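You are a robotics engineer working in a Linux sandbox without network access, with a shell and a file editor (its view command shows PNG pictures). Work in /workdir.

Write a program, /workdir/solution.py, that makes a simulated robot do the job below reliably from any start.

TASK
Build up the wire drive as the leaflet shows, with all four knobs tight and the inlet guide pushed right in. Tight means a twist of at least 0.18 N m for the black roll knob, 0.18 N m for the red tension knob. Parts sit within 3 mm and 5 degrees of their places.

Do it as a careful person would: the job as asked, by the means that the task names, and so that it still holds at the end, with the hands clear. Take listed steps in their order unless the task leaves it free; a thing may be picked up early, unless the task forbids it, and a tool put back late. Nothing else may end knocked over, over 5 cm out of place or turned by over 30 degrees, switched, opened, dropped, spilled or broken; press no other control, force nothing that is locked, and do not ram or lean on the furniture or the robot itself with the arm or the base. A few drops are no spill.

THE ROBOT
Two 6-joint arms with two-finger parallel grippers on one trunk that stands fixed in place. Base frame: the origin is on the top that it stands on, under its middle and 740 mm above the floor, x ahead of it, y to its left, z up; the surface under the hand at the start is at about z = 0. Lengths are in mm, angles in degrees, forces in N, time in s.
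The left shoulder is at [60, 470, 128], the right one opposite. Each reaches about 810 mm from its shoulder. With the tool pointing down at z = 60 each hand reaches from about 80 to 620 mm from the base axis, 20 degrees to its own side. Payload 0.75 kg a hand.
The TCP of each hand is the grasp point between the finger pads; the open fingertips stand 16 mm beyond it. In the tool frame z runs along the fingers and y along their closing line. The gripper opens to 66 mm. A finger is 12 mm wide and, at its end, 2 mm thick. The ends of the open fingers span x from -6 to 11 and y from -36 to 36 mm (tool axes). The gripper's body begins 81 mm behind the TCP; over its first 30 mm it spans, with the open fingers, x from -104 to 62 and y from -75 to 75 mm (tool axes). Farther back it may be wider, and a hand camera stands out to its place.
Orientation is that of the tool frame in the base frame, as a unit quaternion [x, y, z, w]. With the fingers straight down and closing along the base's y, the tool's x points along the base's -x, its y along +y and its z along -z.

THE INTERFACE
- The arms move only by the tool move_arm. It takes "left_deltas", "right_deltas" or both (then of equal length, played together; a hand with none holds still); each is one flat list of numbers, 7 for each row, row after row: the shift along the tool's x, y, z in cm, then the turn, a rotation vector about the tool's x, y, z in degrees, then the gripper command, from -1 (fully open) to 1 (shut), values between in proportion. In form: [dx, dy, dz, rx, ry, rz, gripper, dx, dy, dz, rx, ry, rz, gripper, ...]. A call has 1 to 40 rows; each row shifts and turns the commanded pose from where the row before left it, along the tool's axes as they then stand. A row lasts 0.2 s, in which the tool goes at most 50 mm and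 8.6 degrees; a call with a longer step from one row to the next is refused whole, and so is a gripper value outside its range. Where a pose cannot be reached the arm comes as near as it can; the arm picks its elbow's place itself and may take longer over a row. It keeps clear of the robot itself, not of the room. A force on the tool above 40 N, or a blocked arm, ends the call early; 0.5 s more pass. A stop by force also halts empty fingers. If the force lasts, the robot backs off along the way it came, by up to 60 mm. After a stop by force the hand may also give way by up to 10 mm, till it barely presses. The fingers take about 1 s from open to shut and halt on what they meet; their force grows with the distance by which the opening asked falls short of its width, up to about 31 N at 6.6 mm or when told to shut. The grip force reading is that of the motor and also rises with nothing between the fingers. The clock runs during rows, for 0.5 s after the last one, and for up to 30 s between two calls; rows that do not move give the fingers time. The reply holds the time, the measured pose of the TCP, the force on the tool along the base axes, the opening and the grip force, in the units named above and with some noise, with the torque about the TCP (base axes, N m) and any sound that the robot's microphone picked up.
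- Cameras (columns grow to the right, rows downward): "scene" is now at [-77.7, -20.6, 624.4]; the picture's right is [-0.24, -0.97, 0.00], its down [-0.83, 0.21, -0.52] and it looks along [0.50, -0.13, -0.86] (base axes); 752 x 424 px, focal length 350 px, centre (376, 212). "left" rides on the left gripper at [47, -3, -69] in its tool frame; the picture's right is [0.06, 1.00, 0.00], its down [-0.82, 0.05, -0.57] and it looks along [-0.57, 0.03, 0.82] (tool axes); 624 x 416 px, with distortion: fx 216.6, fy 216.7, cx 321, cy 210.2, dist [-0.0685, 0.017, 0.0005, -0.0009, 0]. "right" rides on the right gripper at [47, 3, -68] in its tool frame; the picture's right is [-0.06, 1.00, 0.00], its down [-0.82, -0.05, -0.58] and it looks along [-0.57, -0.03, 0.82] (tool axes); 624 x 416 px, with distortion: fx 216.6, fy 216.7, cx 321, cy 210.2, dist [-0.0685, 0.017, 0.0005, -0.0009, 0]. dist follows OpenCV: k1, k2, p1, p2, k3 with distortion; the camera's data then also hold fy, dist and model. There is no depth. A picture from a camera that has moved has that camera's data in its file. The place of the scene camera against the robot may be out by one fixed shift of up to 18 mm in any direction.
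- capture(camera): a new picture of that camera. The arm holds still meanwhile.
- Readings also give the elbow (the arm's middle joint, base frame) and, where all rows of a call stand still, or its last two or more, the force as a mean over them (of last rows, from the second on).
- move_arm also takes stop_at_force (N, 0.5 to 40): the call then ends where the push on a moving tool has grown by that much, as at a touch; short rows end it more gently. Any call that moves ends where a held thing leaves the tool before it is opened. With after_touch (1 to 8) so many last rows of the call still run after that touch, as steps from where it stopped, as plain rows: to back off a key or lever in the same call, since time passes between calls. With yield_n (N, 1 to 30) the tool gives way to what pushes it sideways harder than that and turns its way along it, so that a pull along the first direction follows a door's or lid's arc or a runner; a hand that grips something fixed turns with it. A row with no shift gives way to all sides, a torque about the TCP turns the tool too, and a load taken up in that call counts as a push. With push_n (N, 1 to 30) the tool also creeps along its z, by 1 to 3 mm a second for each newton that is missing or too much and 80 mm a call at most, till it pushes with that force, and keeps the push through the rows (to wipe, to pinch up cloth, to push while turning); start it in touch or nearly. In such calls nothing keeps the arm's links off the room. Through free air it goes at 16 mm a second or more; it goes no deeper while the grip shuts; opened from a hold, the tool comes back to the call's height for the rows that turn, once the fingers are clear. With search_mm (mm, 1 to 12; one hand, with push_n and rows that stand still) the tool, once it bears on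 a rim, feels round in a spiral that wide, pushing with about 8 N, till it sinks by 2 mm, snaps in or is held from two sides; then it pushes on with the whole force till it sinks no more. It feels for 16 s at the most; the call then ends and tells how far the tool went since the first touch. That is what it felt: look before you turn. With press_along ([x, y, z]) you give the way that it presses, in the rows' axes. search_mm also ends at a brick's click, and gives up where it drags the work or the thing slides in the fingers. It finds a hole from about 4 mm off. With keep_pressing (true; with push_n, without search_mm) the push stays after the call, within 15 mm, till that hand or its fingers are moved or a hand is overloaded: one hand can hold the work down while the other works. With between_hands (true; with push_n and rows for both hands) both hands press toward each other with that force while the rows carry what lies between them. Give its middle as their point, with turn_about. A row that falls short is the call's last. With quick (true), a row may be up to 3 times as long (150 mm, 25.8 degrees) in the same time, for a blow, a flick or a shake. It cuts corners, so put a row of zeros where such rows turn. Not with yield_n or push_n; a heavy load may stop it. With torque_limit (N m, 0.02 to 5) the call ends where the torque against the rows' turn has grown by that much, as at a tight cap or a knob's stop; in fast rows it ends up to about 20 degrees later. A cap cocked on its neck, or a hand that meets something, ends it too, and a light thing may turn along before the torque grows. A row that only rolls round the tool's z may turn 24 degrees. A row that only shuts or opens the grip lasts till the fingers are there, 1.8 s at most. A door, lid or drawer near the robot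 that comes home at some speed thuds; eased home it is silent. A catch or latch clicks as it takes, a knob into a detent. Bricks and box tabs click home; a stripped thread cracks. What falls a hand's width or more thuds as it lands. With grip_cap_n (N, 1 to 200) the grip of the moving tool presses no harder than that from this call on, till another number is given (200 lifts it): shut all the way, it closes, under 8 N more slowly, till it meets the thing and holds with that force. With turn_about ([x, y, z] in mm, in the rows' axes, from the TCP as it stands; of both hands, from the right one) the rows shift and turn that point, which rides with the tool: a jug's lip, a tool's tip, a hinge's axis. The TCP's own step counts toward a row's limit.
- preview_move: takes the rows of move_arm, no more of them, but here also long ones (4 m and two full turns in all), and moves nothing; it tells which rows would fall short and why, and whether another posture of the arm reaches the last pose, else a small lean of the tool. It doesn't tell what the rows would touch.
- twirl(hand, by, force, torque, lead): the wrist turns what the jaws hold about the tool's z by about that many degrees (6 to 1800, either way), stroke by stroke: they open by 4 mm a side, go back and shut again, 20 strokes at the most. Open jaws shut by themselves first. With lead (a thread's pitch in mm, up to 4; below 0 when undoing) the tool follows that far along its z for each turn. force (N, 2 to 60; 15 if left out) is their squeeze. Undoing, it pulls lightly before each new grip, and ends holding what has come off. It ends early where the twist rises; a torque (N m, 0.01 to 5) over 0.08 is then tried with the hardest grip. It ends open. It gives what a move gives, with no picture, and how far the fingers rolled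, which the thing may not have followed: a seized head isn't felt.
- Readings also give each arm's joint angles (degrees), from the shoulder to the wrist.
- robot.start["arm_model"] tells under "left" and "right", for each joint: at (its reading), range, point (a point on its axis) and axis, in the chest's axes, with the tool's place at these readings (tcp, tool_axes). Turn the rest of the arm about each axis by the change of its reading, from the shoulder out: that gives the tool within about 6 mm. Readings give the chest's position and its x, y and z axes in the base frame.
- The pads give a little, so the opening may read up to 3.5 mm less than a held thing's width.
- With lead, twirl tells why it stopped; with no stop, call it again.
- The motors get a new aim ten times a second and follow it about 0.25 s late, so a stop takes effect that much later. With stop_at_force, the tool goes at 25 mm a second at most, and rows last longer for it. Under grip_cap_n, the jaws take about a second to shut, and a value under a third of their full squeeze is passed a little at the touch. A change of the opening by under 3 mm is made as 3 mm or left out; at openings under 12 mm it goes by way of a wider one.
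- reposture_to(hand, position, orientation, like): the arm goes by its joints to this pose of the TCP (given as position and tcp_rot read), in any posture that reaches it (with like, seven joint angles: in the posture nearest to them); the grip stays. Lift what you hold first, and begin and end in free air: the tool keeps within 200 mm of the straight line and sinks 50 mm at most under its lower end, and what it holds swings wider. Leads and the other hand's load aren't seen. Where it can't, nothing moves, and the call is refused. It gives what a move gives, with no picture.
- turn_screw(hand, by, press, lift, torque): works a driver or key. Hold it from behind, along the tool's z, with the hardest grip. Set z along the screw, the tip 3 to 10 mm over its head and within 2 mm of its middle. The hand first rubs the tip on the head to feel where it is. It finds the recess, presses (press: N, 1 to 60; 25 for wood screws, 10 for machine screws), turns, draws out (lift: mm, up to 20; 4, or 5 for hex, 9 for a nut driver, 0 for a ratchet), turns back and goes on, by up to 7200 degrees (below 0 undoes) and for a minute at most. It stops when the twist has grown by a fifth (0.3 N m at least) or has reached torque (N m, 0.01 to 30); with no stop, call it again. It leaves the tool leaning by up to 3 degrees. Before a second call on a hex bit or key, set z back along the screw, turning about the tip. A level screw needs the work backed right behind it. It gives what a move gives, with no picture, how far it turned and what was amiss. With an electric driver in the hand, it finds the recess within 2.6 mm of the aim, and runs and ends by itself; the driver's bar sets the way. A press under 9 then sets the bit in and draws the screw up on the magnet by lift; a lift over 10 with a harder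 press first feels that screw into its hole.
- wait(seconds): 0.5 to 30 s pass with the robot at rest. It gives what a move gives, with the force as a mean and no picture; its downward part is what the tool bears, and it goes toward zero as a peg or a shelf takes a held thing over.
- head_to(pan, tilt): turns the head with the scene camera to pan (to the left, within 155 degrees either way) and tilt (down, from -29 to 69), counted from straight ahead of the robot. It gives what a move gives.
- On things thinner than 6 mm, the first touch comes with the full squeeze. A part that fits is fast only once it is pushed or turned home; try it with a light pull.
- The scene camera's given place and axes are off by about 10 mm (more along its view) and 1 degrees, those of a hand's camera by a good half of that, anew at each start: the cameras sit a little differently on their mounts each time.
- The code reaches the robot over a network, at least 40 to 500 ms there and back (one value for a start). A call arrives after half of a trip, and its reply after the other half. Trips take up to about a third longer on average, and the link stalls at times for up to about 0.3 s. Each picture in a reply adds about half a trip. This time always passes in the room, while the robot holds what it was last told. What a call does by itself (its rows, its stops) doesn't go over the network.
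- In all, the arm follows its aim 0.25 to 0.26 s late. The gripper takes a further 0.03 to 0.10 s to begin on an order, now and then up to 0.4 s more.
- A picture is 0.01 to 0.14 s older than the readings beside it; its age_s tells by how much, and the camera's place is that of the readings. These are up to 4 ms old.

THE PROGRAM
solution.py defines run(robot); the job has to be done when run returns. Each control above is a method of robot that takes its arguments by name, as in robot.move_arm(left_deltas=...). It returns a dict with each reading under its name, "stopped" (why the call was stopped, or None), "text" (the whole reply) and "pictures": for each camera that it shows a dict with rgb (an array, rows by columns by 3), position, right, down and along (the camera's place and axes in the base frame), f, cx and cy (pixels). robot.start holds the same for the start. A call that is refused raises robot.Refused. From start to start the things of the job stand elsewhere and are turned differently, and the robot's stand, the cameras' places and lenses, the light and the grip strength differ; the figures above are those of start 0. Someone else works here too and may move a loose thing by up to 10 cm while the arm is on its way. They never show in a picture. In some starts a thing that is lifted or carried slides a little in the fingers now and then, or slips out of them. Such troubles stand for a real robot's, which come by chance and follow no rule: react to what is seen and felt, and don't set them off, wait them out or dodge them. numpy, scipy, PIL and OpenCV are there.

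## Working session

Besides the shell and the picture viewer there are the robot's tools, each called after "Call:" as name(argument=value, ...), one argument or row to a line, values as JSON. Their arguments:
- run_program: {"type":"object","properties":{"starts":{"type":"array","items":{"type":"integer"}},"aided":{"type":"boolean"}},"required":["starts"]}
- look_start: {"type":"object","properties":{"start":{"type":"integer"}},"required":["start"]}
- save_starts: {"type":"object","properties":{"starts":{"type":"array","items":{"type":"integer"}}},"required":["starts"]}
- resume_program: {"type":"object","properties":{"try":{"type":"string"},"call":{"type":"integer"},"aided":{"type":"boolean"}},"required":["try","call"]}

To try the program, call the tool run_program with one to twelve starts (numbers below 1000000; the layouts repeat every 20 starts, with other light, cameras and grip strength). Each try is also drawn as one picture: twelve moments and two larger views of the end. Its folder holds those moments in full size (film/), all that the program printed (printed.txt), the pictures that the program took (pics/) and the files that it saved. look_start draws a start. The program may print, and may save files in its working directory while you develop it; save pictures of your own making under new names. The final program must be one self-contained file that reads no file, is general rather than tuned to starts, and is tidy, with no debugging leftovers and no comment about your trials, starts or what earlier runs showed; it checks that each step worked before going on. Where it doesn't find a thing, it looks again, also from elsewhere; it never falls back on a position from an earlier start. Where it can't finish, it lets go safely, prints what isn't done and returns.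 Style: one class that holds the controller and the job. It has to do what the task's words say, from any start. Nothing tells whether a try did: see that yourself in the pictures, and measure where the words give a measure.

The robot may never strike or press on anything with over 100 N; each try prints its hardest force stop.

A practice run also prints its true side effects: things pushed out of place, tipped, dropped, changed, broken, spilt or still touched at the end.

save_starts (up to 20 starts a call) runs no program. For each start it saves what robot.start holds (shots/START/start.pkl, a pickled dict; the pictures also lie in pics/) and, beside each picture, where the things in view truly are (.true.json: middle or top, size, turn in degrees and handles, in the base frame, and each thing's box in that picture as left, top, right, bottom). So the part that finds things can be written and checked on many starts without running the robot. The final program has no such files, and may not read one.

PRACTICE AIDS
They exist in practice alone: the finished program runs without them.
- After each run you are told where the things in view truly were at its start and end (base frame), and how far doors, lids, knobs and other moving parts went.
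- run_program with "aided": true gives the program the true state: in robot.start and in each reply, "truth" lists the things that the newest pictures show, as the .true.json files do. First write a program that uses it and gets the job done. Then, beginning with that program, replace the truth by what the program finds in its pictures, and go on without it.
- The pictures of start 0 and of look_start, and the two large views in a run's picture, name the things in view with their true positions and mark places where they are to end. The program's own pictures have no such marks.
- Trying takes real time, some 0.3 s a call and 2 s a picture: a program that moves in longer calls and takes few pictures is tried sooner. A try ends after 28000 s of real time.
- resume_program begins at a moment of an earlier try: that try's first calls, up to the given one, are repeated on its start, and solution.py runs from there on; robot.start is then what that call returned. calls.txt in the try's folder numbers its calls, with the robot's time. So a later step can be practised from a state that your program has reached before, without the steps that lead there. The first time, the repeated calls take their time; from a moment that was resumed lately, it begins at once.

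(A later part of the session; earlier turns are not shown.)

```bash
cd /workdir/src; cat e_job.py | sed -n 420,660p
```

```text
                return self.move(hand, goal, 6)

    def hover(self, plan, step):
        """Brings the hand to where it has the seat before it, well clear of the drive."""
        tool = shift(*self.outward(step) * (step['depth'] + 8)) @ plan['put']
        self.travel(plan['hand'], self.raised(plan['hand'], tool, tool[2, 3] + 12))

    def stand_over(self, plan, step, higher=0):
        """Brings the empty hand over the seat and what may stand on it, and opens it wide."""
        height = plan['put'][2, 3] + LIFT[2] + plan.get('gap', step['depth']) * step['out'][2] + higher
        self.travel(plan['hand'], self.raised(plan['hand'], plan['put'], height))
        self.set_jaws(plan['hand'], plan['grip']['width'] + 26)

    def inspect(self, plan, step):
        """Looks for the step's part on its seat, from several places if need be; returns whether it is there."""
        self.park(OTHER[plan['hand']])
        for higher in (0, 25):
            self.stand_over(plan, step, higher)
            if self.see_seated(plan, step):
                return True
        self.set_jaws(plan['hand'], 66)
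        return any(self.visit(plan['hand'], (self.drive() @ step['seat'])[:3, 3], heading, 60, 170)
                   and self.see_seated(plan, step) for heading in (0, 60, 120))

    def is_cocked(self, hand, step, seat):
        """Looks at the held part after a push; returns whether it has caught by an edge and swung in the fingers."""
        seen = self.see_held(hand, self.look(hand))
        if step['kind'] in ('gear', 'inlet guide') or self.offset(hand, step, seat)[0] < 2.5:
            return False  # A long bore keeps its part straight.
        return not seen or tilt_of(inv(seat) @ self.tool(hand) @ self.held[hand]['grip']) > 16

    def start_thread(self, hand):
        """Gives a knob its first turn; returns whether it then holds against a light pull."""
        self.press(hand, -UP, 3, self.rolling(hand, np.linspace(self.roll(hand), STROKE[1], 16)[1:]))
        before = self.tool(hand)
        self.press(hand, UP, 5, hold=6)
        self.note('pulled %.1f' % (self.tool(hand) - before)[2, 3], self.now[hand + '_wrist_force'])
        return self.holds(hand) and (self.tool(hand) - before)[2, 3] < 3

    def enter(self, plan, step):
        """Starts the held part on its seat."""
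        hand = plan['hand']
        self.tried.append(plan['put'])
        for attempt in range(5):
            self.hover(plan, step)
            self.lead(hand, step, self.aim(hand, step), step['depth'] + 8)
            seat = plan['seat'] = self.aim(hand, step)
            self.line_up(hand, step, seat)
            if step['out'] is LEFT:
                self.lead(hand, step, seat, step['depth'] - 7, 2, stop_at_force=15)
            if 'knob' in step['kind'] and attempt == 0:
                self.press(hand, -UP, 4, hold=6)
            else:
                self.press(hand, -self.outward(step), 8, search_mm=3 if attempt < 2 else 6)
            cocked = self.is_cocked(hand, step, seat)
            self.note('pressed', untwist(inv(seat) @ self.tool(hand) @ self.held[hand]['grip']), self.now[hand + '_wrist_force'])
            gap = self.offset(hand, step, seat)[0]
            if self.start_thread(hand) if 'knob' in step['kind'] else gap < 0.62 * step['depth'] and not cocked:
                self.held[hand]['on_seat'], plan['gap'] = True, gap
                return
            self.back_out(hand, step, max(0, step['depth'] + 10 - self.offset(hand, step, seat)[0]))
        raise RuntimeError('the part does not go onto its seat')

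    def regrip(self, plan, step):
        """Takes hold of a part that stands on its seat."""
        hand = plan['hand']
        self.see_seated(plan, step)
        tool = shift(*(plan['seat'] - plan['put'] @ plan['grip']['pose'])[:3, 3]) @ plan['put']
        self.grasp(hand, step['kind'], plan['grip'], shift(*plan['gap'] * self.outward(step)) @ tool)
        self.held[hand]['on_seat'] = True
        plan['seat'] = tool @ plan['grip']['pose']

    def work_home(self, plan, step):
        """Pushes a started part home; a round one is turned to and fro, and the inlet guide pushed firmly."""
        hand = plan['hand']
        if not self.holds(hand):
            self.regrip(plan, step)
        seat, firm = plan['seat'], step['kind'] == 'inlet guide'
        turns = np.array([4, 8, 12, 8, 4, 0, -4, -8, -12, -8, -4, 0]) * (not PERIOD[step['kind']])
        for force in (14, 20) if firm else (5, 8, 10):
            gap = self.offset(hand, step, seat)[0]
            if gap < 1.5 and not firm:
                break
            if gap > 3 and tilt_of(inv(seat) @ self.tool(hand) @ self.held[hand]['grip']) > 2 and not firm:
                self.relax(hand)
                self.lead(hand, step, seat, gap, 2, stop_at_force=20)
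            grip = self.held[hand]['grip']
            path = [self.solve(hand, self.tool(hand) @ grip @ turn('z', angle) @ inv(grip), 0) for angle in turns]
            self.press(hand, -self.outward(step), force, [q for q in path if q is not None])
            if self.is_cocked(hand, step, seat):
                self.back_out(hand, step, step['depth'] + 10 - self.offset(hand, step, seat)[0])
                self.held[hand]['on_seat'] = False
                raise RuntimeError('the part is cocked on its seat')
            self.note('worked', force, untwist(inv(seat) @ self.tool(hand) @ self.held[hand]['grip']), self.now[hand + '_wrist_force'])
        plan['gap'] = max(0, self.offset(hand, step, seat)[0])
        self.let_go(hand)
        if not self.inspect(plan, step) or plan['gap'] > (2 if firm else 2.8):
            raise RuntimeError('the part is not seen to be home')

    def tighten(self, hand):
        """Turns a knob on in small steps, till it is amply tight or the fingers slip; returns the highest twist."""
        start, peak = self.tool(hand), 0.0
        for _ in range(14):
            self.roll_to(hand, self.roll(hand) + 4, 2, hold=2)
            felt = -np.dot(self.now[hand + '_moment'], self.tool(hand)[:3, 2])
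            self.note('  twist %.2f' % felt, 'roll %.0f' % self.roll(hand), 'drift %.1f' % apart(start, self.tool(hand)))
            slipping = apart(start, self.tool(hand)) > 1.3 or TIGHT + TWIST_DOUBT < peak > felt + 0.03
            peak = max(peak, felt)
            if peak > TIGHT + 1.6 * TWIST_DOUBT or slipping or self.roll(hand) > STROKE[1]:
                break
        return peak

    def screw_home(self, plan, step):
        """Turns a started knob down, stroke by stroke, till it is tight."""
        hand = plan['hand']
        self.relax(hand)
        for _ in range(14):
            self.set_jaws(hand, plan['grip']['width'] + 11, hold=1)
            self.held[hand] = None
            if not self.roll_to(hand, STROKE[0]):
                raise RuntimeError('the open fingers met something')
            self.regrip(plan, step)
            start = self.tool(hand)
            free = self.roll_to(hand, STROKE[1], 23 if plan['gap'] > 2.2 else 14, torque_limit=0.12)
            self.note('stroke', 'roll %.0f' % self.roll(hand), self.now[hand + '_wrist_force'], self.width(hand), self.now[hand + '_grasp_force'], 'drift %.1f' % apart(start, self.tool(hand)))
            plan['gap'] = max(0, plan['gap'] - THREAD_PITCH * (self.roll(hand) - STROKE[0]) / 360)
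            if not free:
                if self.holds(hand) and plan['gap'] < 2.5 and self.tighten(hand) > TIGHT + TWIST_DOUBT:
                    return self.let_go(hand)
                self.relax(hand)
            if not self.holds(hand) or np.hypot(*(self.tool(hand) - start)[:2, 3]) > 3:
                raise RuntimeError('the fingers slipped on the knob')
        raise RuntimeError('the knob does not get tight')

    # ------------------------------------------------------------ the job

    def fetch(self, step):
        """Gets the step's part into a hand that can fit it; returns the plan, or None if there is none."""
        surveys = 0
        if self.missing():
            self.survey()
        for _ in range(14):
            plan = self.choose(step)
            if plan is None:
                self.note('no plan')
                if surveys == 3:
                    break
                self.survey(thorough=surveys == 1)
                surveys += 1
                continue
            self.note('plan', plan['hand'], plan['part']['kind'], 'cost %.1f' % plan['cost'], 'STAGE' if plan.get('staging') else 'fit', 'tilt %.0f' % tilt_of(plan['take'] @ DOWN), plan['take'][:3, 3], plan['put'][:3, 3])
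            if not self.take(plan):
                continue
            if plan.get('staging'):
                self.set_down(plan['hand'], plan['put'])
                continue
            if 'knob' in step['kind']:
                roll = SIDE[plan['hand']] * self.solve(plan['hand'], plan['put'], -5)[5]
                plan['put'] = plan['put'] @ turn('z', STROKE[0] - roll)
            return plan
        return None

    def feel_for(self, plan, step):
        """Shuts the fingers where a part would be that is caught on its seat; returns whether they meet it."""
        plan['gap'] = step['depth'] / 2
        self.stand_over(plan, step)
        try:
            self.regrip(plan, step)
        except RuntimeError:
            self.empty_hands()
        return self.holds(plan['hand'])

    def is_started(self, plan, step):
        """After a setback: whether a part has got onto the step's seat. If so, the hand is brought to it."""
        started = 'gap' in plan and self.inspect(plan, step)
        if not started and self.missing():
            self.survey()
            started = step['kind'] in self.missing() and self.inspect(plan, step)
        if started:
            self.stand_over(plan, step)
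        return started or step['kind'] in self.missing() and 'seat' in plan and self.feel_for(plan, step)

    def install(self, step):
        """Fits the step's part and sees that it is home, trying anew after each setback."""
        plan, self.tried = None, []
        for _ in range(10):
            try:
                self.empty_hands()
                if plan is None or not self.is_started(plan, step):
                    plan = None
                    plan = self.fetch(step)
                    if plan is None:
                        break
                    self.enter(plan, step)
                return self.screw_home(plan, step) if 'knob' in step['kind'] else self.work_home(plan, step)
            except (RuntimeError, self.robot.Refused) as setback:
                print('%s: %s' % (step['kind'], setback))
                self.troubled.add(step['kind'])
                self.note('SETBACK')
        raise RuntimeError('the %s could not be fitted' % step['kind'])

    def build(self):
        try:
            self.begin()
            self.carry_on()
        except (RuntimeError, self.robot.Refused) as setback:
            print('Stopped: %s.' % setback)
        self.withdraw()

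    def carry_on(self):
        while self.steps:
            step = self.steps[0]
            self.note('== STEP', step['kind'], step['seat'][:3, 3], 't=%.0f' % self.now['time_s'])
            self.install(step)
            self.fitted += placed(SHAPES[step['kind']], step['seat'])
            self.steps.pop(0)

    def withdraw(self):
        """Lets go of what is held, takes the hands away and tells how the job stands."""
        for action in (self.empty_hands, lambda: self.park('left'), lambda: self.park('right')):
            try:
                action()
            except (RuntimeError, self.robot.Refused) as setback:
                print('While withdrawing: %s.' % setback)
        left = ', '.join(step['kind'] for step in self.steps)
        print('Not fitted: %s.' % left if left else 'The drive is built.')

    def note(self, *words):
        print('  ', *words)
```

```bash
cd /workdir/src; cat b_models.py
```

```text
# ---------------------------------------------------------------- the drive and its parts
#
# The drive's frame lies on the table under the two dowels, x toward the motor and y along the wire.
# A part's frame lies in the plane on which it stands, turned as it is to sit on the drive.

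ALONG_X, ALONG_Y = turn('y', 90), turn('x', -90)
PLATE = box((-65, 70), (-100, 100), (40, 50), 'grey', rounding=2.7, weights=(1, 0), step=3)
BLOCKS = [box((-13, 13), (-11, 11), (47, 81), 'grey', at=shift(0, y), rounding=0.8, step=3) for y in (87, -87)]
DRIVE = [PLATE, *BLOCKS,
         rod(5, 97, 98, 'grey', shift(z=69) @ ALONG_Y, show='', holes=[4.3]),
         rod(21, 50, 63, 'grey', shift(-35), show=''),
         rod(3.9, -125, -69, 'brass', shift(z=69) @ ALONG_Y, show='side'),
         box((-60, 65), (-92, 92), (0, 41), 'blue', weights=(0, 0)),
         box((-12, 12), (-114, 114), (0, 7), 'black', weights=(0, 0)),
         rod(23, 60, 131, 'black', shift(0, -20, 24) @ ALONG_X, show='')]
for sign in (1, -1):
    DRIVE += [rod(8.9, 50, 52, 'grey', shift(-20.5, 40 * sign), show='top', weight=0.6),
              rod(4.9, 52, 74, 'grey', shift(-20.5, 40 * sign), show='side'),
              rod(4, 74, 84, 'grey', shift(-20.5, 40 * sign), show='side'),
              rod(2.4, 50, 60.5, 'grey', shift(0, 9 * sign), show='side foot'),
              rod(3.9, 50, 73.5, 'grey', shift(44, 17 * sign), show='side foot'),
              rod(3.9, 50, 81, 'grey', shift(44, 63 * sign), show='side foot')]
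LEAFLET = [box((0, 4), (-215, 215), (0, 330), 'white', at=turn('y', 35))]

LYING = shift(z=8) @ turn('x', 90)
HEXAGON = [(9.15 * np.cos(a), 9.15 * np.sin(a)) for a in np.arange(6) * np.pi / 3]
SHAPES = {
    'centre guide': [box((-7.9, 7.9), (-16.9, 16.9), (0, 33.9), 'white', rounding=0.7, step=2)],
    'gear': [rod(21.1, 0, 10.9, 'steel', weight=0.3), rod(10.85, 10.9, 22, 'steel', holes=[5.1]),
             rod(9.87, 22, 23, 'steel', show='top', holes=[6.1])],
    'feed roll': [rod(19.9, 0, 13.7, 'blue', rounding=0.3, holes=[11.45])],
    'black knob': [rod(14.4, 4.9, 16.9, 'black', weight=0.4), rod(13.7, 16.9, 17.9, 'black', show='top', weight=0.5),
                   rod(12.25, 17.9, 20, 'black', show='top'), rod(9, 0, 4.9, 'black', show='')],
    'pressure arm': [box((-11.9, 11.9), (-33.9, 33.9), (0, 22), 'light', rounding=0.4,
                         holes=[(0, 23, 4.2), (0, -23, 4.2)]),
                     rod(14.9, 12.5, 25.7, 'black', shift(-27.3), show='side top', rounding=0.5),
                     rod(5, 25.7, 27.5, 'light', shift(-27.3), show='top'),
                     box((-37.6, -11.9), (-11.8, 11.8), (0, 12.5), 'light', weights=(0.4, 0))],
    'red knob': [rod(13, 5.3, 23.85, 'red', weight=0.4), rod(12.55, 23.85, 26.05, 'red', show='top', weight=0.5),
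                 rod(11.1, 26.05, 28, 'red', show='top'), rod(9, 0, 5.3, 'red', show='')],
    'inlet guide': [prism(HEXAGON, -18, 0, 'brass', LYING, rounding=0.1, step=1.5),
                    rod(3.8, 0, 23, 'brass', LYING, show='side'), rod(2.1, 23, 28.8, 'brass', LYING, show='top')],
}
PERIOD = dict.fromkeys(SHAPES, 0) | {'centre guide': 180, 'pressure arm': 360, 'inlet guide': 360}
ROLLED_INLET = placed(SHAPES['inlet guide'], LYING @ turn('z', 30) @ inv(LYING))
# The share of a part's edges that a picture shows when nothing is amiss.
CLEARNESS = {'centre guide': 0.9, 'gear': 0.6, 'feed roll': 0.87, 'black knob': 0.62, 'pressure arm': 0.85,
             'red knob': 0.75, 'inlet guide': 0.8}

# The fingers' edges in the tool frame, for the finger on the +y side of a shut gripper.
FINGER_EDGES = [((5, 0, 16.56), (0, 0, 16.44), (0, -1, 1)),
                ((-3.81, 0.57, 10), (-18.32, 4.62, -30), (-1, -1, 0)),
                ((9.34, 3.84, 12), (14.1, 14.43, -12), (1, 0.3, 0))]
FINGER_OUTLINE = [(8.4, 0, 16.6), (8.4, 1.9, 16.6), (14.1, 14.4, -12), (14.1, 40, -12), (14.1, 90, -12),
                  (-30, 70, -60), (-31, 8.1, -65), (-18.3, 4.6, -30), (-1.5, 0, 16.5)]


# Sections of a finger: z, from x, to x, thickness.
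FINGER_SECTIONS = [(-70, -25, 25, 27), (-45, -28, 28, 27), (-25, -16.5, 18, 20), (-12, -12, 14, 14.4),
                   (0, -7.4, 11.7, 9.1), (8, -4.6, 10, 5.6), (16.5, -1.5, 8.4, 2)]
FINGERTIPS = shift(3.4, 0, 16.5)
# Ways in which a part may have slid between the fingers.
SLIDES = [shift(x, 0, z) @ FINGERTIPS @ turn('y', pitch) @ inv(FINGERTIPS)
          for x in (0, -4, 4) for z in (0, -4, 4) for pitch in range(-35, 36, 7) if abs(pitch) < 15 or z == 0]


def hand_points(opening):
    """Points on the hand's surface in the tool frame, and the room that each should be given."""
    sections = np.array(FINGER_SECTIONS)
    points = []
    for z in (16.5, 12, 8, 4, 0, -6, -12, -18, -25, -35, -45, -58, -70):
        x0, x1, thick = (np.interp(z, sections[:, 0], column) for column in sections.T[1:])
        points += [(x, side * (opening / 2 + y), z) for x in np.linspace(x0, x1, 3)
                   for y in (0.1 * (16.5 - z), thick) for side in (1, -1)]
    points += [(x, y, -81) for x in range(-36, 63, 14) for y in range(-75, 76, 15)]
    points += [(x, y, -81) for x in range(-104, -40, 17) for y in range(-30, 31, 15)]
    points += [(-104, y, -125) for y in (-30, 0, 30)]
    points += [(x, y, z) for x, z in ((42, -58), (55, -59), (68, -60), (68, -85)) for y in (-15, 0, 15)]
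    points = np.array(points, float)
    return points, np.interp(points[:, 2], (-80, 16.5), (8, 0))


def grip_at(x, y, z, heading, pitch, tips=FINGERTIPS):
    """A part's pose in the tool frame, held with the fingertips at that point of it."""
    lifted = shift(x, y, z + 5 * abs(np.sin(np.radians(pitch))))
    return inv(lifted @ turn('z', heading) @ turn('y', pitch) @ DOWN @ inv(tips))


def grips(x, y, z, headings, width, cost=0.0, fits=True, skews=(0,)):
    return [dict(pose=grip_at(x, y, z, heading, pitch), width=width, cost=cost + (pitch / 20) ** 2,
                 fits=fits and -30 < pitch < 20, skews=skews)
            for heading in headings for pitch in (0, -12, -24, -33, -41, 15, 28, 40)]


def knob_grips(z, width):
    """A knob is screwed on only when it is held on the axis of the wrist."""
    on_axis = dict(pose=grip_at(0, 0, z, 0, 0, shift(z=16.5)), width=width, cost=0, fits=True, skews=(0,))
    return [on_axis] + grips(0, 0, z - 1, [0], width, fits=False)


def clear_of_hand(kind, grip):
    return gap_to(placed(SHAPES[kind], grip['pose']), hand_points(grip['width'] + 13)[0]).min() > 1.5


# The ways to hold each part: its pose in the tool frame, its width there, a cost, whether it can be fitted so,
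# and the angles by which the hand may come askew, because the fingers turn a flat-sided part as they shut.
SKEWS = (0, -15, 15)
GRIPS = {'centre guide': grips(0, 0, 17, [90], 15.8, skews=SKEWS) + grips(0, 0, 17, [0], 33.8, 0.5, skews=SKEWS),
         'gear': grips(0, 0, 12.5, [0], 21.6),
         'feed roll': grips(0, 0, 2.5, [0], 39.8),
         'black knob': knob_grips(8, 28.8),
         'pressure arm': (grips(0, 28, 5, [90, 270], 23.8, skews=SKEWS) + grips(0, -28, 5, [90, 270], 23.8, skews=SKEWS)
                          + grips(-27.3, 0, 14, [0, 180], 29.8, 2, fits=False)),
         'red knob': knob_grips(9, 26),
         'inlet guide': (grips(0, 11.5, 2.5, [90, 270], 18.3, skews=SKEWS)
                         + grips(0, -5.4, 2.5, [0, 180], 46.8, 3, fits=False))}
GRIPS = {kind: [grip for grip in ways if clear_of_hand(kind, grip)] for kind, ways in GRIPS.items()}

# For each round part: the height and width of its waist, what it shows from below, and the leans at which it may lie.
ROUND = {'gear': (5.5, 42.2, rod(18, -1, 0, 'steel', DOWN, show='', holes=[5.1]), (25, 90, 133, 180)),
         'feed roll': (6.9, 39.8, rod(19, -1, 0, 'blue', DOWN, show='', holes=[11.45]), (25, 90)),
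         'black knob': (11, 28.8, rod(9.1, -2, 0.1, 'brass', DOWN, show='top', holes=[4.3]), (42, 90, 140, 180)),
         'red knob': (14.5, 26, rod(9.1, -2, 0.1, 'brass', DOWN, show='top', holes=[4.3]), (90, 139, 180))}
UPRIGHT = {kind: kind for kind in SHAPES}
RIGHTING = 78  # How far a hand can tip a part between taking it off the table and setting it down.


def add_fallen(kind, waist, width, underside, leans):
    """Makes a kind of its own of each way in which a round part may lie after a fall."""
    for lean in leans:
        name, angle = '%s leaning by %d' % (kind, lean), min(lean, RIGHTING)
        shape = placed(SHAPES[kind] + [underside], turn('y', lean) @ shift(z=-waist))
        middle = shift(z=-hull(shape)[:, 2].min())
        UPRIGHT[name], SHAPES[name], CLEARNESS[name] = kind, placed(shape, middle), CLEARNESS[kind]
        PERIOD[name], GRIPS[name] = 0 if lean == 180 else 360, []
        for heading, share in ((0, 0.42), (0, 0.51), (180, -0.49), (180, -0.58), (0, -0.1), (180, -0.1)):
            pose = shift(3.4, 0, 11.5) @ inv(middle @ turn('z', heading) @ turn('y', share * angle) @ DOWN)
            grip = dict(pose=pose, width=width, cost=0, fits=False, skews=(0, -10, 10))
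            if abs(share) > 0.1:
                grip['tipped'] = dict(grip, pose=pose @ middle @ turn('y', angle) @ inv(middle))
            GRIPS[name].append(grip)


for item in ROUND.items():
    add_fallen(item[0], *item[1])

# The leaflet's steps: the part, its seat on the drive, the way out of the seat, and how far out the part comes free.
UP, LEFT = np.array([0, 0, 1.0]), np.array([0, 1.0, 0])
LIFT = 35 * UP
STEPS = [dict(kind=kind, seat=seat, out=out, depth=depth) for kind, seat, out, depth in [
    ('centre guide', shift(z=50), UP, 10.5),
    *[('gear', shift(-20.5, y, 52), UP, 32) for y in (40, -40)],
    *[('feed roll', shift(-20.5, y, 63), UP, 12) for y in (40, -40)],
    *[('black knob', shift(-20.5, y, 75), UP, 9) for y in (40, -40)],
    *[('pressure arm', shift(44, y, 50), UP, 31) for y in (40, -40)],
    *[('red knob', shift(44, y, 72), UP, 9) for y in (63, -63)],
    ('inlet guide', shift(0, 98, 61), LEFT, 29)]]


def shape_of(part):
    return placed(SHAPES[part['kind']], part['pose'])


def middle_of(part):
    return hull(shape_of(part)).mean(0, keepdims=True)


def in_workspace(part):
    """Whether a part lies within the arms' reach, and not where the robot's own feet stand."""
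    place = middle_of(part)[0, :2]
    return np.hypot(*place) > 60 and 115 < min(np.hypot(*(place - shoulder(hand)[:2])) for hand in SIDE) < 700


def overlap(a, b):
    """Whether two sightings of parts claim the same piece of the table."""
    def reaches_into(part, other):
        inner = [(corners + corners.mean(0)) / 2 for corners in (hull([solid]) for solid in shape_of(part))]
        return gap_to(shape_of(other), middle_of(part))[0] < 4 or gap_to(shape_of(other), np.vstack(inner)).min() < 0
    return apart(a['pose'], b['pose']) < 90 and (reaches_into(a, b) or reaches_into(b, a))
```

```bash
cd /workdir/src; cat d_ctrl.py
```

```text
# ---------------------------------------------------------------- the controller and the job

CALIBRATION_VIEWS = [(0, 75, 260), (45, 60, 220), (90, 45, 220), (90, 70, 190), (135, 60, 200),
                     (180, 75, 200), (0, 50, 200), (-45, 70, 200), (60, 30, 230),
                     (30, 40, 220), (100, 30, 200), (65, 50, 190), (15, 30, 230), (70, 20, 280)]
SURVEY_VIEWS = [(400, 330, 0), (430, 120, 40), (430, 0, 110), (220, 60, 70), (130, 200, 130)]
HEAD_POSES = [(0, 60), (20, 55), (-20, 55), (0, 69)]
STROKE = (-160, 165)  # The wrist's angles at the two ends of a turn of a knob.
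THREAD_PITCH = 1.25
TIGHT, TWIST_DOUBT = 0.18, 0.09  # N m: the twist asked for, and how far its reading may be out.


class WireDriveBuilder:
    def __init__(self, robot):
        self.robot = robot
        self.now = robot.start
        self.opening = {hand: 66.0 for hand in SIDE}
        self.lag = {hand: np.zeros(6) for hand in SIDE}
        # The drive's x, y, z and yaw; then for each arm six joint offsets and its camera's mounting error.
        self.state = np.zeros(28)
        self.doubt = spread(30, 30, 1, 4, *[1.5, 1.5, 1.5, 3, 3, 3, 8, 8, 8, 0.7, 0.7, 0.7] * 2)
        self.wood, self.scene_error = {}, np.eye(4)
        self.steps, self.leaflet, self.fitted, self.loose = list(STEPS), [], [], []
        self.held = dict.fromkeys(SIDE)
        self.troubled = set()  # The kinds that have had a setback, so that a part of them may have fallen over.
        self.tried = []  # The poses of the tools in which the present step has been tried.

    # ------------------------------------------------------------ what the robot knows of itself

    def arm_errors(self, hand, state=None):
        state = self.state if state is None else state
        return state[4:16] if hand == 'left' else state[16:]

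    def drive(self, state=None):
        state = self.state if state is None else state
        return shift(*state[:3]) @ turn('z', state[3])

    def mount(self, hand, state=None):
        return CAMERA_MOUNT[hand] @ twist(self.arm_errors(hand, state)[6:])

    def angles(self, hand):
        """The joint angles as read; the tool's pose gives them more finely than the list of joints."""
        pose = shift(*self.now[hand + '_position'])
        pose[:3, :3] = Rotation.from_quat(self.now[hand + '_tcp_rot']).as_matrix()
        q = joints(hand, pose)
        return np.delete(self.now[hand + '_joint angles'], 2) if q is None else q

    def pose_at(self, hand, q, state=None):
        return forward(hand, q + self.arm_errors(hand, state)[:6])

    def tool(self, hand, state=None):
        return self.pose_at(hand, self.angles(hand), state)

    def camera(self, hand, state=None):
        return self.tool(hand, state) @ self.mount(hand, state)

    def width(self, hand):
        return self.now[hand + '_width']

    def solve(self, hand, pose, margin=2):
        """The joint readings at which the tool truly has that pose; None if it is out of reach."""
        q = joints(hand, pose)
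        if q is None:
            return None
        q = q - self.arm_errors(hand)[:6]
        inside = (q > JOINT_LOW + margin).all() and (q < JOINT_HIGH - margin).all()
        return q if inside and q[2] > ELBOW_BEND + 4 * margin else None

    # ------------------------------------------------------------ moving

    def rows(self, hand, path, hold=0):
        """The rows that take the joints along the path, each joint led by as much as its friction."""
        q, lag = self.angles(hand), self.lag[hand]
        moving = np.ptp([q, *path], axis=0) > 0.03
        grip = float(1 - self.opening[hand] / 33)
        aim, rows = motor_aim(hand, q, lag), []
        for following in path:
            lag = np.where(moving, -np.sign(following - q), lag)
            q, before, aim = following, aim, motor_aim(hand, following, lag)
            rows.append([*map(float, np.round(untwist(inv(before) @ aim), 4) / [10, 10, 10, 1, 1, 1]), grip])
        return rows + [[0.0] * 6 + [grip]] * hold, lag

    def follow(self, hand, path, hold=1, **options):
        """Runs the path; returns whether it ran to its end."""
        rows, self.lag[hand] = self.rows(hand, path, hold)
        for first in range(0, len(rows), 40):
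            self.now = self.robot.move_arm(**{hand + '_deltas': sum(rows[first:first + 40], [])}, **options)
            if self.now['stopped']:
                return False
        return True

    def path(self, hand, goal, step, start=None):
        """Joint readings on a straight way to the goal, easing in and out, with at most step mm a row."""
        q0, q1 = self.angles(hand) if start is None else start, self.solve(hand, goal, 0.5)
        if q1 is None:
            raise RuntimeError('a pose is out of reach of the %s arm' % hand)
        origin = self.pose_at(hand, q0)
        count = int(1.3 * max(apart(origin, goal), 6 * abs(q1 - q0).max(), 5 * askew(origin, goal)) / step) + 1
        pace = np.minimum(np.minimum(np.arange(count) + 1, np.arange(count, 0, -1)), 3)
        path = []
        for share in np.cumsum(pace) / pace.sum():
            blend = q0 + (q1 - q0) * share
            pose = self.pose_at(hand, blend)
            pose[:3, 3] = origin[:3, 3] + (goal - origin)[:3, 3] * share
            if apart(origin, goal) < 130:
                pose[:3, :3] = self.lean_between(origin, goal, pose, share)
            q = self.solve(hand, pose, 0.5)
            path.append(blend if q is None or abs(q - blend).max() > 40 else q)
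        return path

    @staticmethod
    def lean_between(origin, goal, pose, share):
        """The pose's axes, leant so that its z lies that share of the way between the origin's and the goal's."""
        wanted = unit(origin[:3, 2] + (goal - origin)[:3, 2] * share)
        return cv2.Rodrigues(np.cross(pose[:3, 2], wanted))[0] @ pose[:3, :3]

    def move(self, hand, goal, step=25, **options):
        return self.follow(hand, self.path(hand, goal, step), **options)

    def settle(self, hand, goal, within, tries):
        """Corrects the tool's place till it is that near the goal sideways, unless something bars the way."""
        for attempt in range(tries):
            miss = self.tool(hand)[:3, 3] - goal[:3, 3]
            if np.hypot(*miss[:2]) < within and abs(miss[2]) < 3 * within:
                break
            short = shift(*miss * 0.4 * (attempt > 1))  # Full corrections can set the arm swinging to and fro.
            if np.linalg.norm(self.now[hand + '_wrist_force']) > 20 or not self.move(hand, short @ goal, 10):
                break

    def relax(self, hand):
        """Takes the push off the tool, by making the place where it stands its command."""
        self.lag[hand] = np.zeros(6)
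        aim = motor_aim(hand, self.angles(hand), self.lag[hand])
        try:
            self.now = self.robot.reposture_to(hand=hand, position=aim[:3, 3].tolist(),
                                               orientation=Rotation.from_matrix(aim[:3, :3]).as_quat().tolist(),
                                               like=list(self.now[hand + '_joint angles']))
        except self.robot.Refused:
            self.note('RELAX REFUSED')
            self.follow(hand, [], hold=5, yield_n=1)

    def set_jaws(self, hand, opening, hold=0, **options):
        self.opening[hand] = float(np.clip(opening, 0, 66))
        self.follow(hand, [], hold=1 + hold, **options)

    def roll(self, hand):
        return SIDE[hand] * self.angles(hand)[5]

    def rolling(self, hand, angles):
        """The path on which the wrist alone turns to those angles, clockwise as the tool looks."""
        return [np.r_[self.angles(hand)[:5], SIDE[hand] * angle] for angle in angles]

    def roll_to(self, hand, angle, step=23, **options):
        count = int(abs(angle - self.roll(hand)) / step) + 1
        return self.follow(hand, self.rolling(hand, np.linspace(self.roll(hand), angle, count + 1)[1:]), **options)

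    def press(self, hand, direction, force, path=(), hold=2, **options):
        """Pushes in that direction (base axes) with that force, while following the path."""
        ahead = self.solve(hand, shift(*3 * direction) @ self.tool(hand), -5)
        along = unit((inv(forward(hand, self.angles(hand))) @ forward(hand, ahead))[:3, 3])
        self.lag[hand] = np.where(abs(ahead - self.angles(hand)) > 0.05, np.sign(self.angles(hand) - ahead),
                                  self.lag[hand])
        return self.follow(hand, list(path), hold, push_n=force, press_along=along.tolist(), **options)

    def robot_allows(self, hand, path):
        """Whether the arm can go that way without meeting the robot itself."""
        rows, _ = self.rows(hand, path[::-1][::len(path) // 24 + 1][::-1])
        return 'every row is in reach' in self.robot.preview_move(**{hand + '_deltas': sum(rows, [])})

    def obstacles(self, *without):
        shapes = [shape_of(part) for part in self.loose if not any(part is other for other in without)]
        return sum(shapes, placed(DRIVE + self.fitted, self.drive()) + self.leaflet)

    def room(self, tools, opening, obstacles, load=None):
        """For each pose of the tool, the least distance of the hand and its load from the obstacles."""
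        points, margins = hand_points(opening)
        if load is not None:
            corners = hull(placed(SHAPES[load['kind']], load['grip']))
            points, margins = np.vstack([points, corners]), np.r_[margins, np.zeros(len(corners))]
        points = np.array([apply(tool, points) for tool in tools])
        low, high = points.min((0, 1)) - 30, points.max((0, 1)) + 30
        near = [solid for solid in obstacles
                if np.linalg.norm(np.clip(solid['at'][:3, 3], low, high) - solid['at'][:3, 3]) < solid['size']]
        gaps = gap_to(near, points.reshape(-1, 3)).reshape(len(tools), -1)
        return (np.minimum(gaps, points[..., 2] + 30 * (margins < 5)) - margins).min(1)

    def raised(self, hand, pose, height):
        """The pose lifted to that height, and drawn toward the shoulder as far as the arm's reach needs."""
        back = unit((shoulder(hand) - pose[:3, 3]) * [1, 1, 0])
        for pull in range(0, 200, 4):
            lifted = shift(*back[:2] * pull, max(0, height - pose[2, 3])) @ pose
            if self.solve(hand, lifted, 3) is not None:
                return lifted
        return pose

    def above(self, hand, pose, rise):
        """The pose lifted straight up by that much, or as far as the arm reaches."""
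        lifted = (shift(z=height) @ pose for height in np.arange(rise, 0, -3))
        return next((tool for tool in lifted if self.solve(hand, tool, 1) is not None), pose)

    def way_out(self, hand, pose, obstacles):
        """The pose, shifted aside if something hangs over it, from which the tool can rise straight up."""
        for aside in [0 * UP] + [turn('z', angle)[:3, 0] * far for far in (20, 40) for angle in range(0, 360, 45)]:
            stops = np.array([0 * UP, aside / 2] + [aside + height * UP for height in range(0, 72, 6)])
            room = self.room([shift(*stop) @ pose for stop in stops], self.width(hand), obstacles, self.held[hand])
            needed = np.minimum(10, room[0] + 0.2 * np.linalg.norm(stops, axis=1))
            if min(room - needed) > -2 and self.solve(hand, shift(*aside) @ pose) is not None:
                return shift(*aside) @ pose
        return pose

    def route(self, hand, goal):
        """The lowest way to the goal that keeps clear of the things and of the robot; None if there is none."""
        start, obstacles, routes = self.tool(hand), self.obstacles(), []
        first, last = self.way_out(hand, start, obstacles), self.way_out(hand, goal, obstacles)
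        ways = [[]] * int(apart(start, goal) < 90)
        for places in ([], [(300, 230)], [(330, 100)], [(330, 380)]):
            stops = [first, *[self.facing(hand, [x, -y * SIDE[hand], 0]) for x, y in places], last]
            ways += [[first, *[self.raised(hand, stop, height) for stop in stops], last]
                     for height in (95, 135, 175, 215)]
        for stops in ways:
            path = [self.angles(hand)]
            for stop in [*stops, goal]:
                if stop is goal or abs(untwist(inv(self.pose_at(hand, path[-1])) @ stop)).max() > 3:
                    path += self.path(hand, stop, 28, path[-1])
            tools = [self.pose_at(hand, q) for q in path]
            room = self.room(tools, self.width(hand), obstacles, self.held[hand])
            lack = max(min(14, room[0] + 0.2 * apart(tool, start), room[-1] + 0.2 * apart(tool, goal)) - gap
                       for tool, gap in zip(tools, room))
            if lack < 2 and self.robot_allows(hand, path[1:]):
                return path[1:]
            if lack >= 2 and room.min() > min(5, room[0], room[-1]) - 1.5:
                routes.append((lack, path[1:]))
        return next((path for _, path in sorted(routes, key=lambda route: route[0])
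                     if self.robot_allows(hand, path)), None)

    @staticmethod
    def facing(hand, place):
        """A tool that points down at that place with its wrist at rest."""
        return shift(*place) @ turn('z', np.degrees(np.arctan2(*(place - shoulder(hand))[1::-1]))) @ DOWN

    def travel(self, hand, goal):
        path = self.route(hand, goal)
        if path is None:
            raise RuntimeError('the %s hand has no clear way' % hand)
        if not self.follow(hand, path, hold=2):
            raise RuntimeError(self.now['stopped'])

    def rest_pose(self, hand):
        return shift(250, -370 * SIDE[hand], 240) @ DOWN

    def park(self, hand):
        if apart(self.tool(hand), self.rest_pose(hand)) > 30:
            path = self.route(hand, self.rest_pose(hand))
            if path is None or not self.follow(hand, path):
                self.move(hand, self.raised(hand, self.tool(hand), 240))
                self.move(hand, self.rest_pose(hand))

    # ------------------------------------------------------------ looking

    def look(self, camera):
        view = dict(self.robot.capture(camera=camera)['pictures'][camera])
        view['edges'] = edge_channels(view['rgb'])
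        if camera in SIDE:
            view['pose'] = self.camera(camera)
            view['free'] = ~finger_mask(view, self.mount(camera), self.width(camera))
        else:
            view['pose'] = shift(*view['position'])
            axes = np.transpose([view['right'], view['down'], view['along']])
            view['pose'][:3, :3] = Rotation.from_matrix(axes).as_matrix()
            view['pose'] = self.scene_error @ view['pose']
            view['free'] = np.ones(view['rgb'].shape[:2], bool)
        if camera not in self.wood:
            self.wood[camera] = wood_tone(view)
        view['like'] = likenesses(view['rgb'], self.wood[camera])
        return view

    def linearise(self, predict, state):
        pose = predict(state)
        slopes = [untwist(inv(pose) @ predict(state + d)) / 0.01 for d in np.eye(len(state)) * 0.01]
        return pose, np.transpose(slopes)

    def learn(self, predict, noise, fit):
        """Fits a pose that the state predicts, and corrects the state by it (a Kalman step)."""
        prior, slopes = self.linearise(predict, self.state)
        expected = slopes @ self.doubt @ slopes.T + noise
        pose, covariance, share = fit(prior, expected)
        if share < 0.6:
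            return prior, share
        measured = np.linalg.inv(np.linalg.inv(covariance) - 0.999999 * np.linalg.inv(expected))
        seen = pose @ twist(measured @ np.linalg.solve(expected, untwist(inv(prior) @ pose)))
        state = self.state
        for _ in range(3):
            prior, slopes = self.linearise(predict, state)
            gain = self.doubt @ slopes.T @ np.linalg.inv(slopes @ self.doubt @ slopes.T + noise + measured)
            state = self.state + gain @ (untwist(inv(prior) @ seen) + slopes @ (state - self.state))
        doubt = self.doubt - gain @ slopes @ self.doubt
        self.state, self.doubt = state, (doubt + doubt.T) / 2
        return pose, share

    def see_fingers(self, hand):
        """Finds how the hand's camera sits, from its own fingers in the picture."""
        view = self.look(hand)
        dark = -np.clip(view['edges'][..., 0], 0, 90)
        edges = finger_edges(self.width(hand))

        def fit(prior, expected):
            def edges_at(pose):
                return edges[lookup(np.ones(dark.shape, bool), project(view, apply(pose, edges[:, :3])))]
            return fit_edges(view, edges_at, prior, expected, (24, 16, 8, 4), (2.5, 2), dark)
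        return self.learn(lambda state: inv(self.mount(hand, state)), spread(*[0.15] * 3, *[0.05] * 3), fit)[1]

    def learn_from_drive(self, hand, view, hidden=()):
        """Corrects the state by the drive's edges; returns its pose in the camera's frame, and how well they fit."""
        def fit(prior, expected):
            unsure, start, coarse = np.sqrt(expected.diagonal()[:3].max()), None, ()
            if unsure > 4:
                start, coarse = inv(view['pose']) @ find_drive(view)[0], (25, 15, 8)
            elif unsure > 1:
                coarse = (12, 6)
            first, cool = prior if start is None else start, -view['edges'][..., 1].copy()
            if coarse:
                first = fit_edges(view, lambda pose: visible_edges(view, [PLATE], pose, [*BLOCKS, *hidden]),
                                  prior, expected, coarse, (), cool, first)[0]
            return fit_edges(view, lambda pose: visible_edges(view, DRIVE, pose, hidden),
                             prior, expected, (), (6, 3, 2, 2) if coarse else (4, 2.5, 2), start=first)
        return self.learn(lambda state: inv(self.camera(hand, state)) @ self.drive(state),
                          spread(0.3, 0.3, 0.4, 0.1, 0.1, 0.1), fit)

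    def see_drive(self, hand, view, screens):
        """The drive's pose as this hand sees it from where it stands."""
        hidden = placed(screens, inv(self.drive())) + self.fitted
        pose, share = self.learn_from_drive(hand, view, hidden)
        if share < 0.8:  # An arm's errors change with its posture, so the drive may lie some mm aside.
            fits = [fit_edges(view, lambda at: visible_edges(view, DRIVE, at, hidden), pose,
                              spread(2, 2, 2, 0.3, 0.3, 0.3), start=pose @ shift(*aside))
                    for aside in 3.5 * np.r_[np.eye(3), -np.eye(3)]]
            better, _, more = max(fits, key=lambda fit: fit[2])
            self.note('drive', hand, 'share %.2f wide %.2f' % (share, more), untwist(inv(pose) @ better))
            pose = better if more > max(0.6, share + 0.1) else pose
        view['pose'] = self.camera(hand)
        return view['pose'] @ pose

    def visit(self, hand, target, heading, dip, distance):
        """Brings the hand's camera to see the target from that way and distance; returns whether it could."""
        eye = shift(*target) @ turn('z', heading * SIDE[hand]) @ turn('y', dip) @ shift(-distance)
        goal = eye @ turn('y', -69) @ DOWN @ shift(-47, 0, 69)
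        if goal[2, 3] < 125 or self.solve(hand, goal, 4) is None or self.room([goal], 66, self.obstacles())[0] < 20:
            return False
        path = self.route(hand, goal)
        return path is not None and self.follow(hand, path, hold=2)

    def calibrate(self, hand):
        """Learns the errors of an arm and its camera by looking at the drive from many sides."""
        known = self.state, self.doubt
        for first in (0, 3, 6):
            self.state, self.doubt = known
            for opening in (30, 66):
                self.set_jaws(hand, opening, hold=2)
                self.see_fingers(hand)
            shares = []
            for heading, dip, distance in np.roll(CALIBRATION_VIEWS, -first, 0):
                if len(shares) < 9 and any(self.visit(hand, apply(self.drive(), [0, -0.7 * nearer * SIDE[hand], 55]),
                                                      heading, dip, distance + 0.4 * nearer)
                                           for nearer in (0, 30, 60, 100, 140)):
                    shares.append(self.learn_from_drive(hand, self.look(hand))[1])
            self.note('calibrated', hand, np.array(shares))
            if np.sum(np.array(shares) > 0.6) >= max(3, 0.6 * len(shares)):
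                return
        raise RuntimeError('the %s hand does not get a clear sight of the drive' % hand)
```

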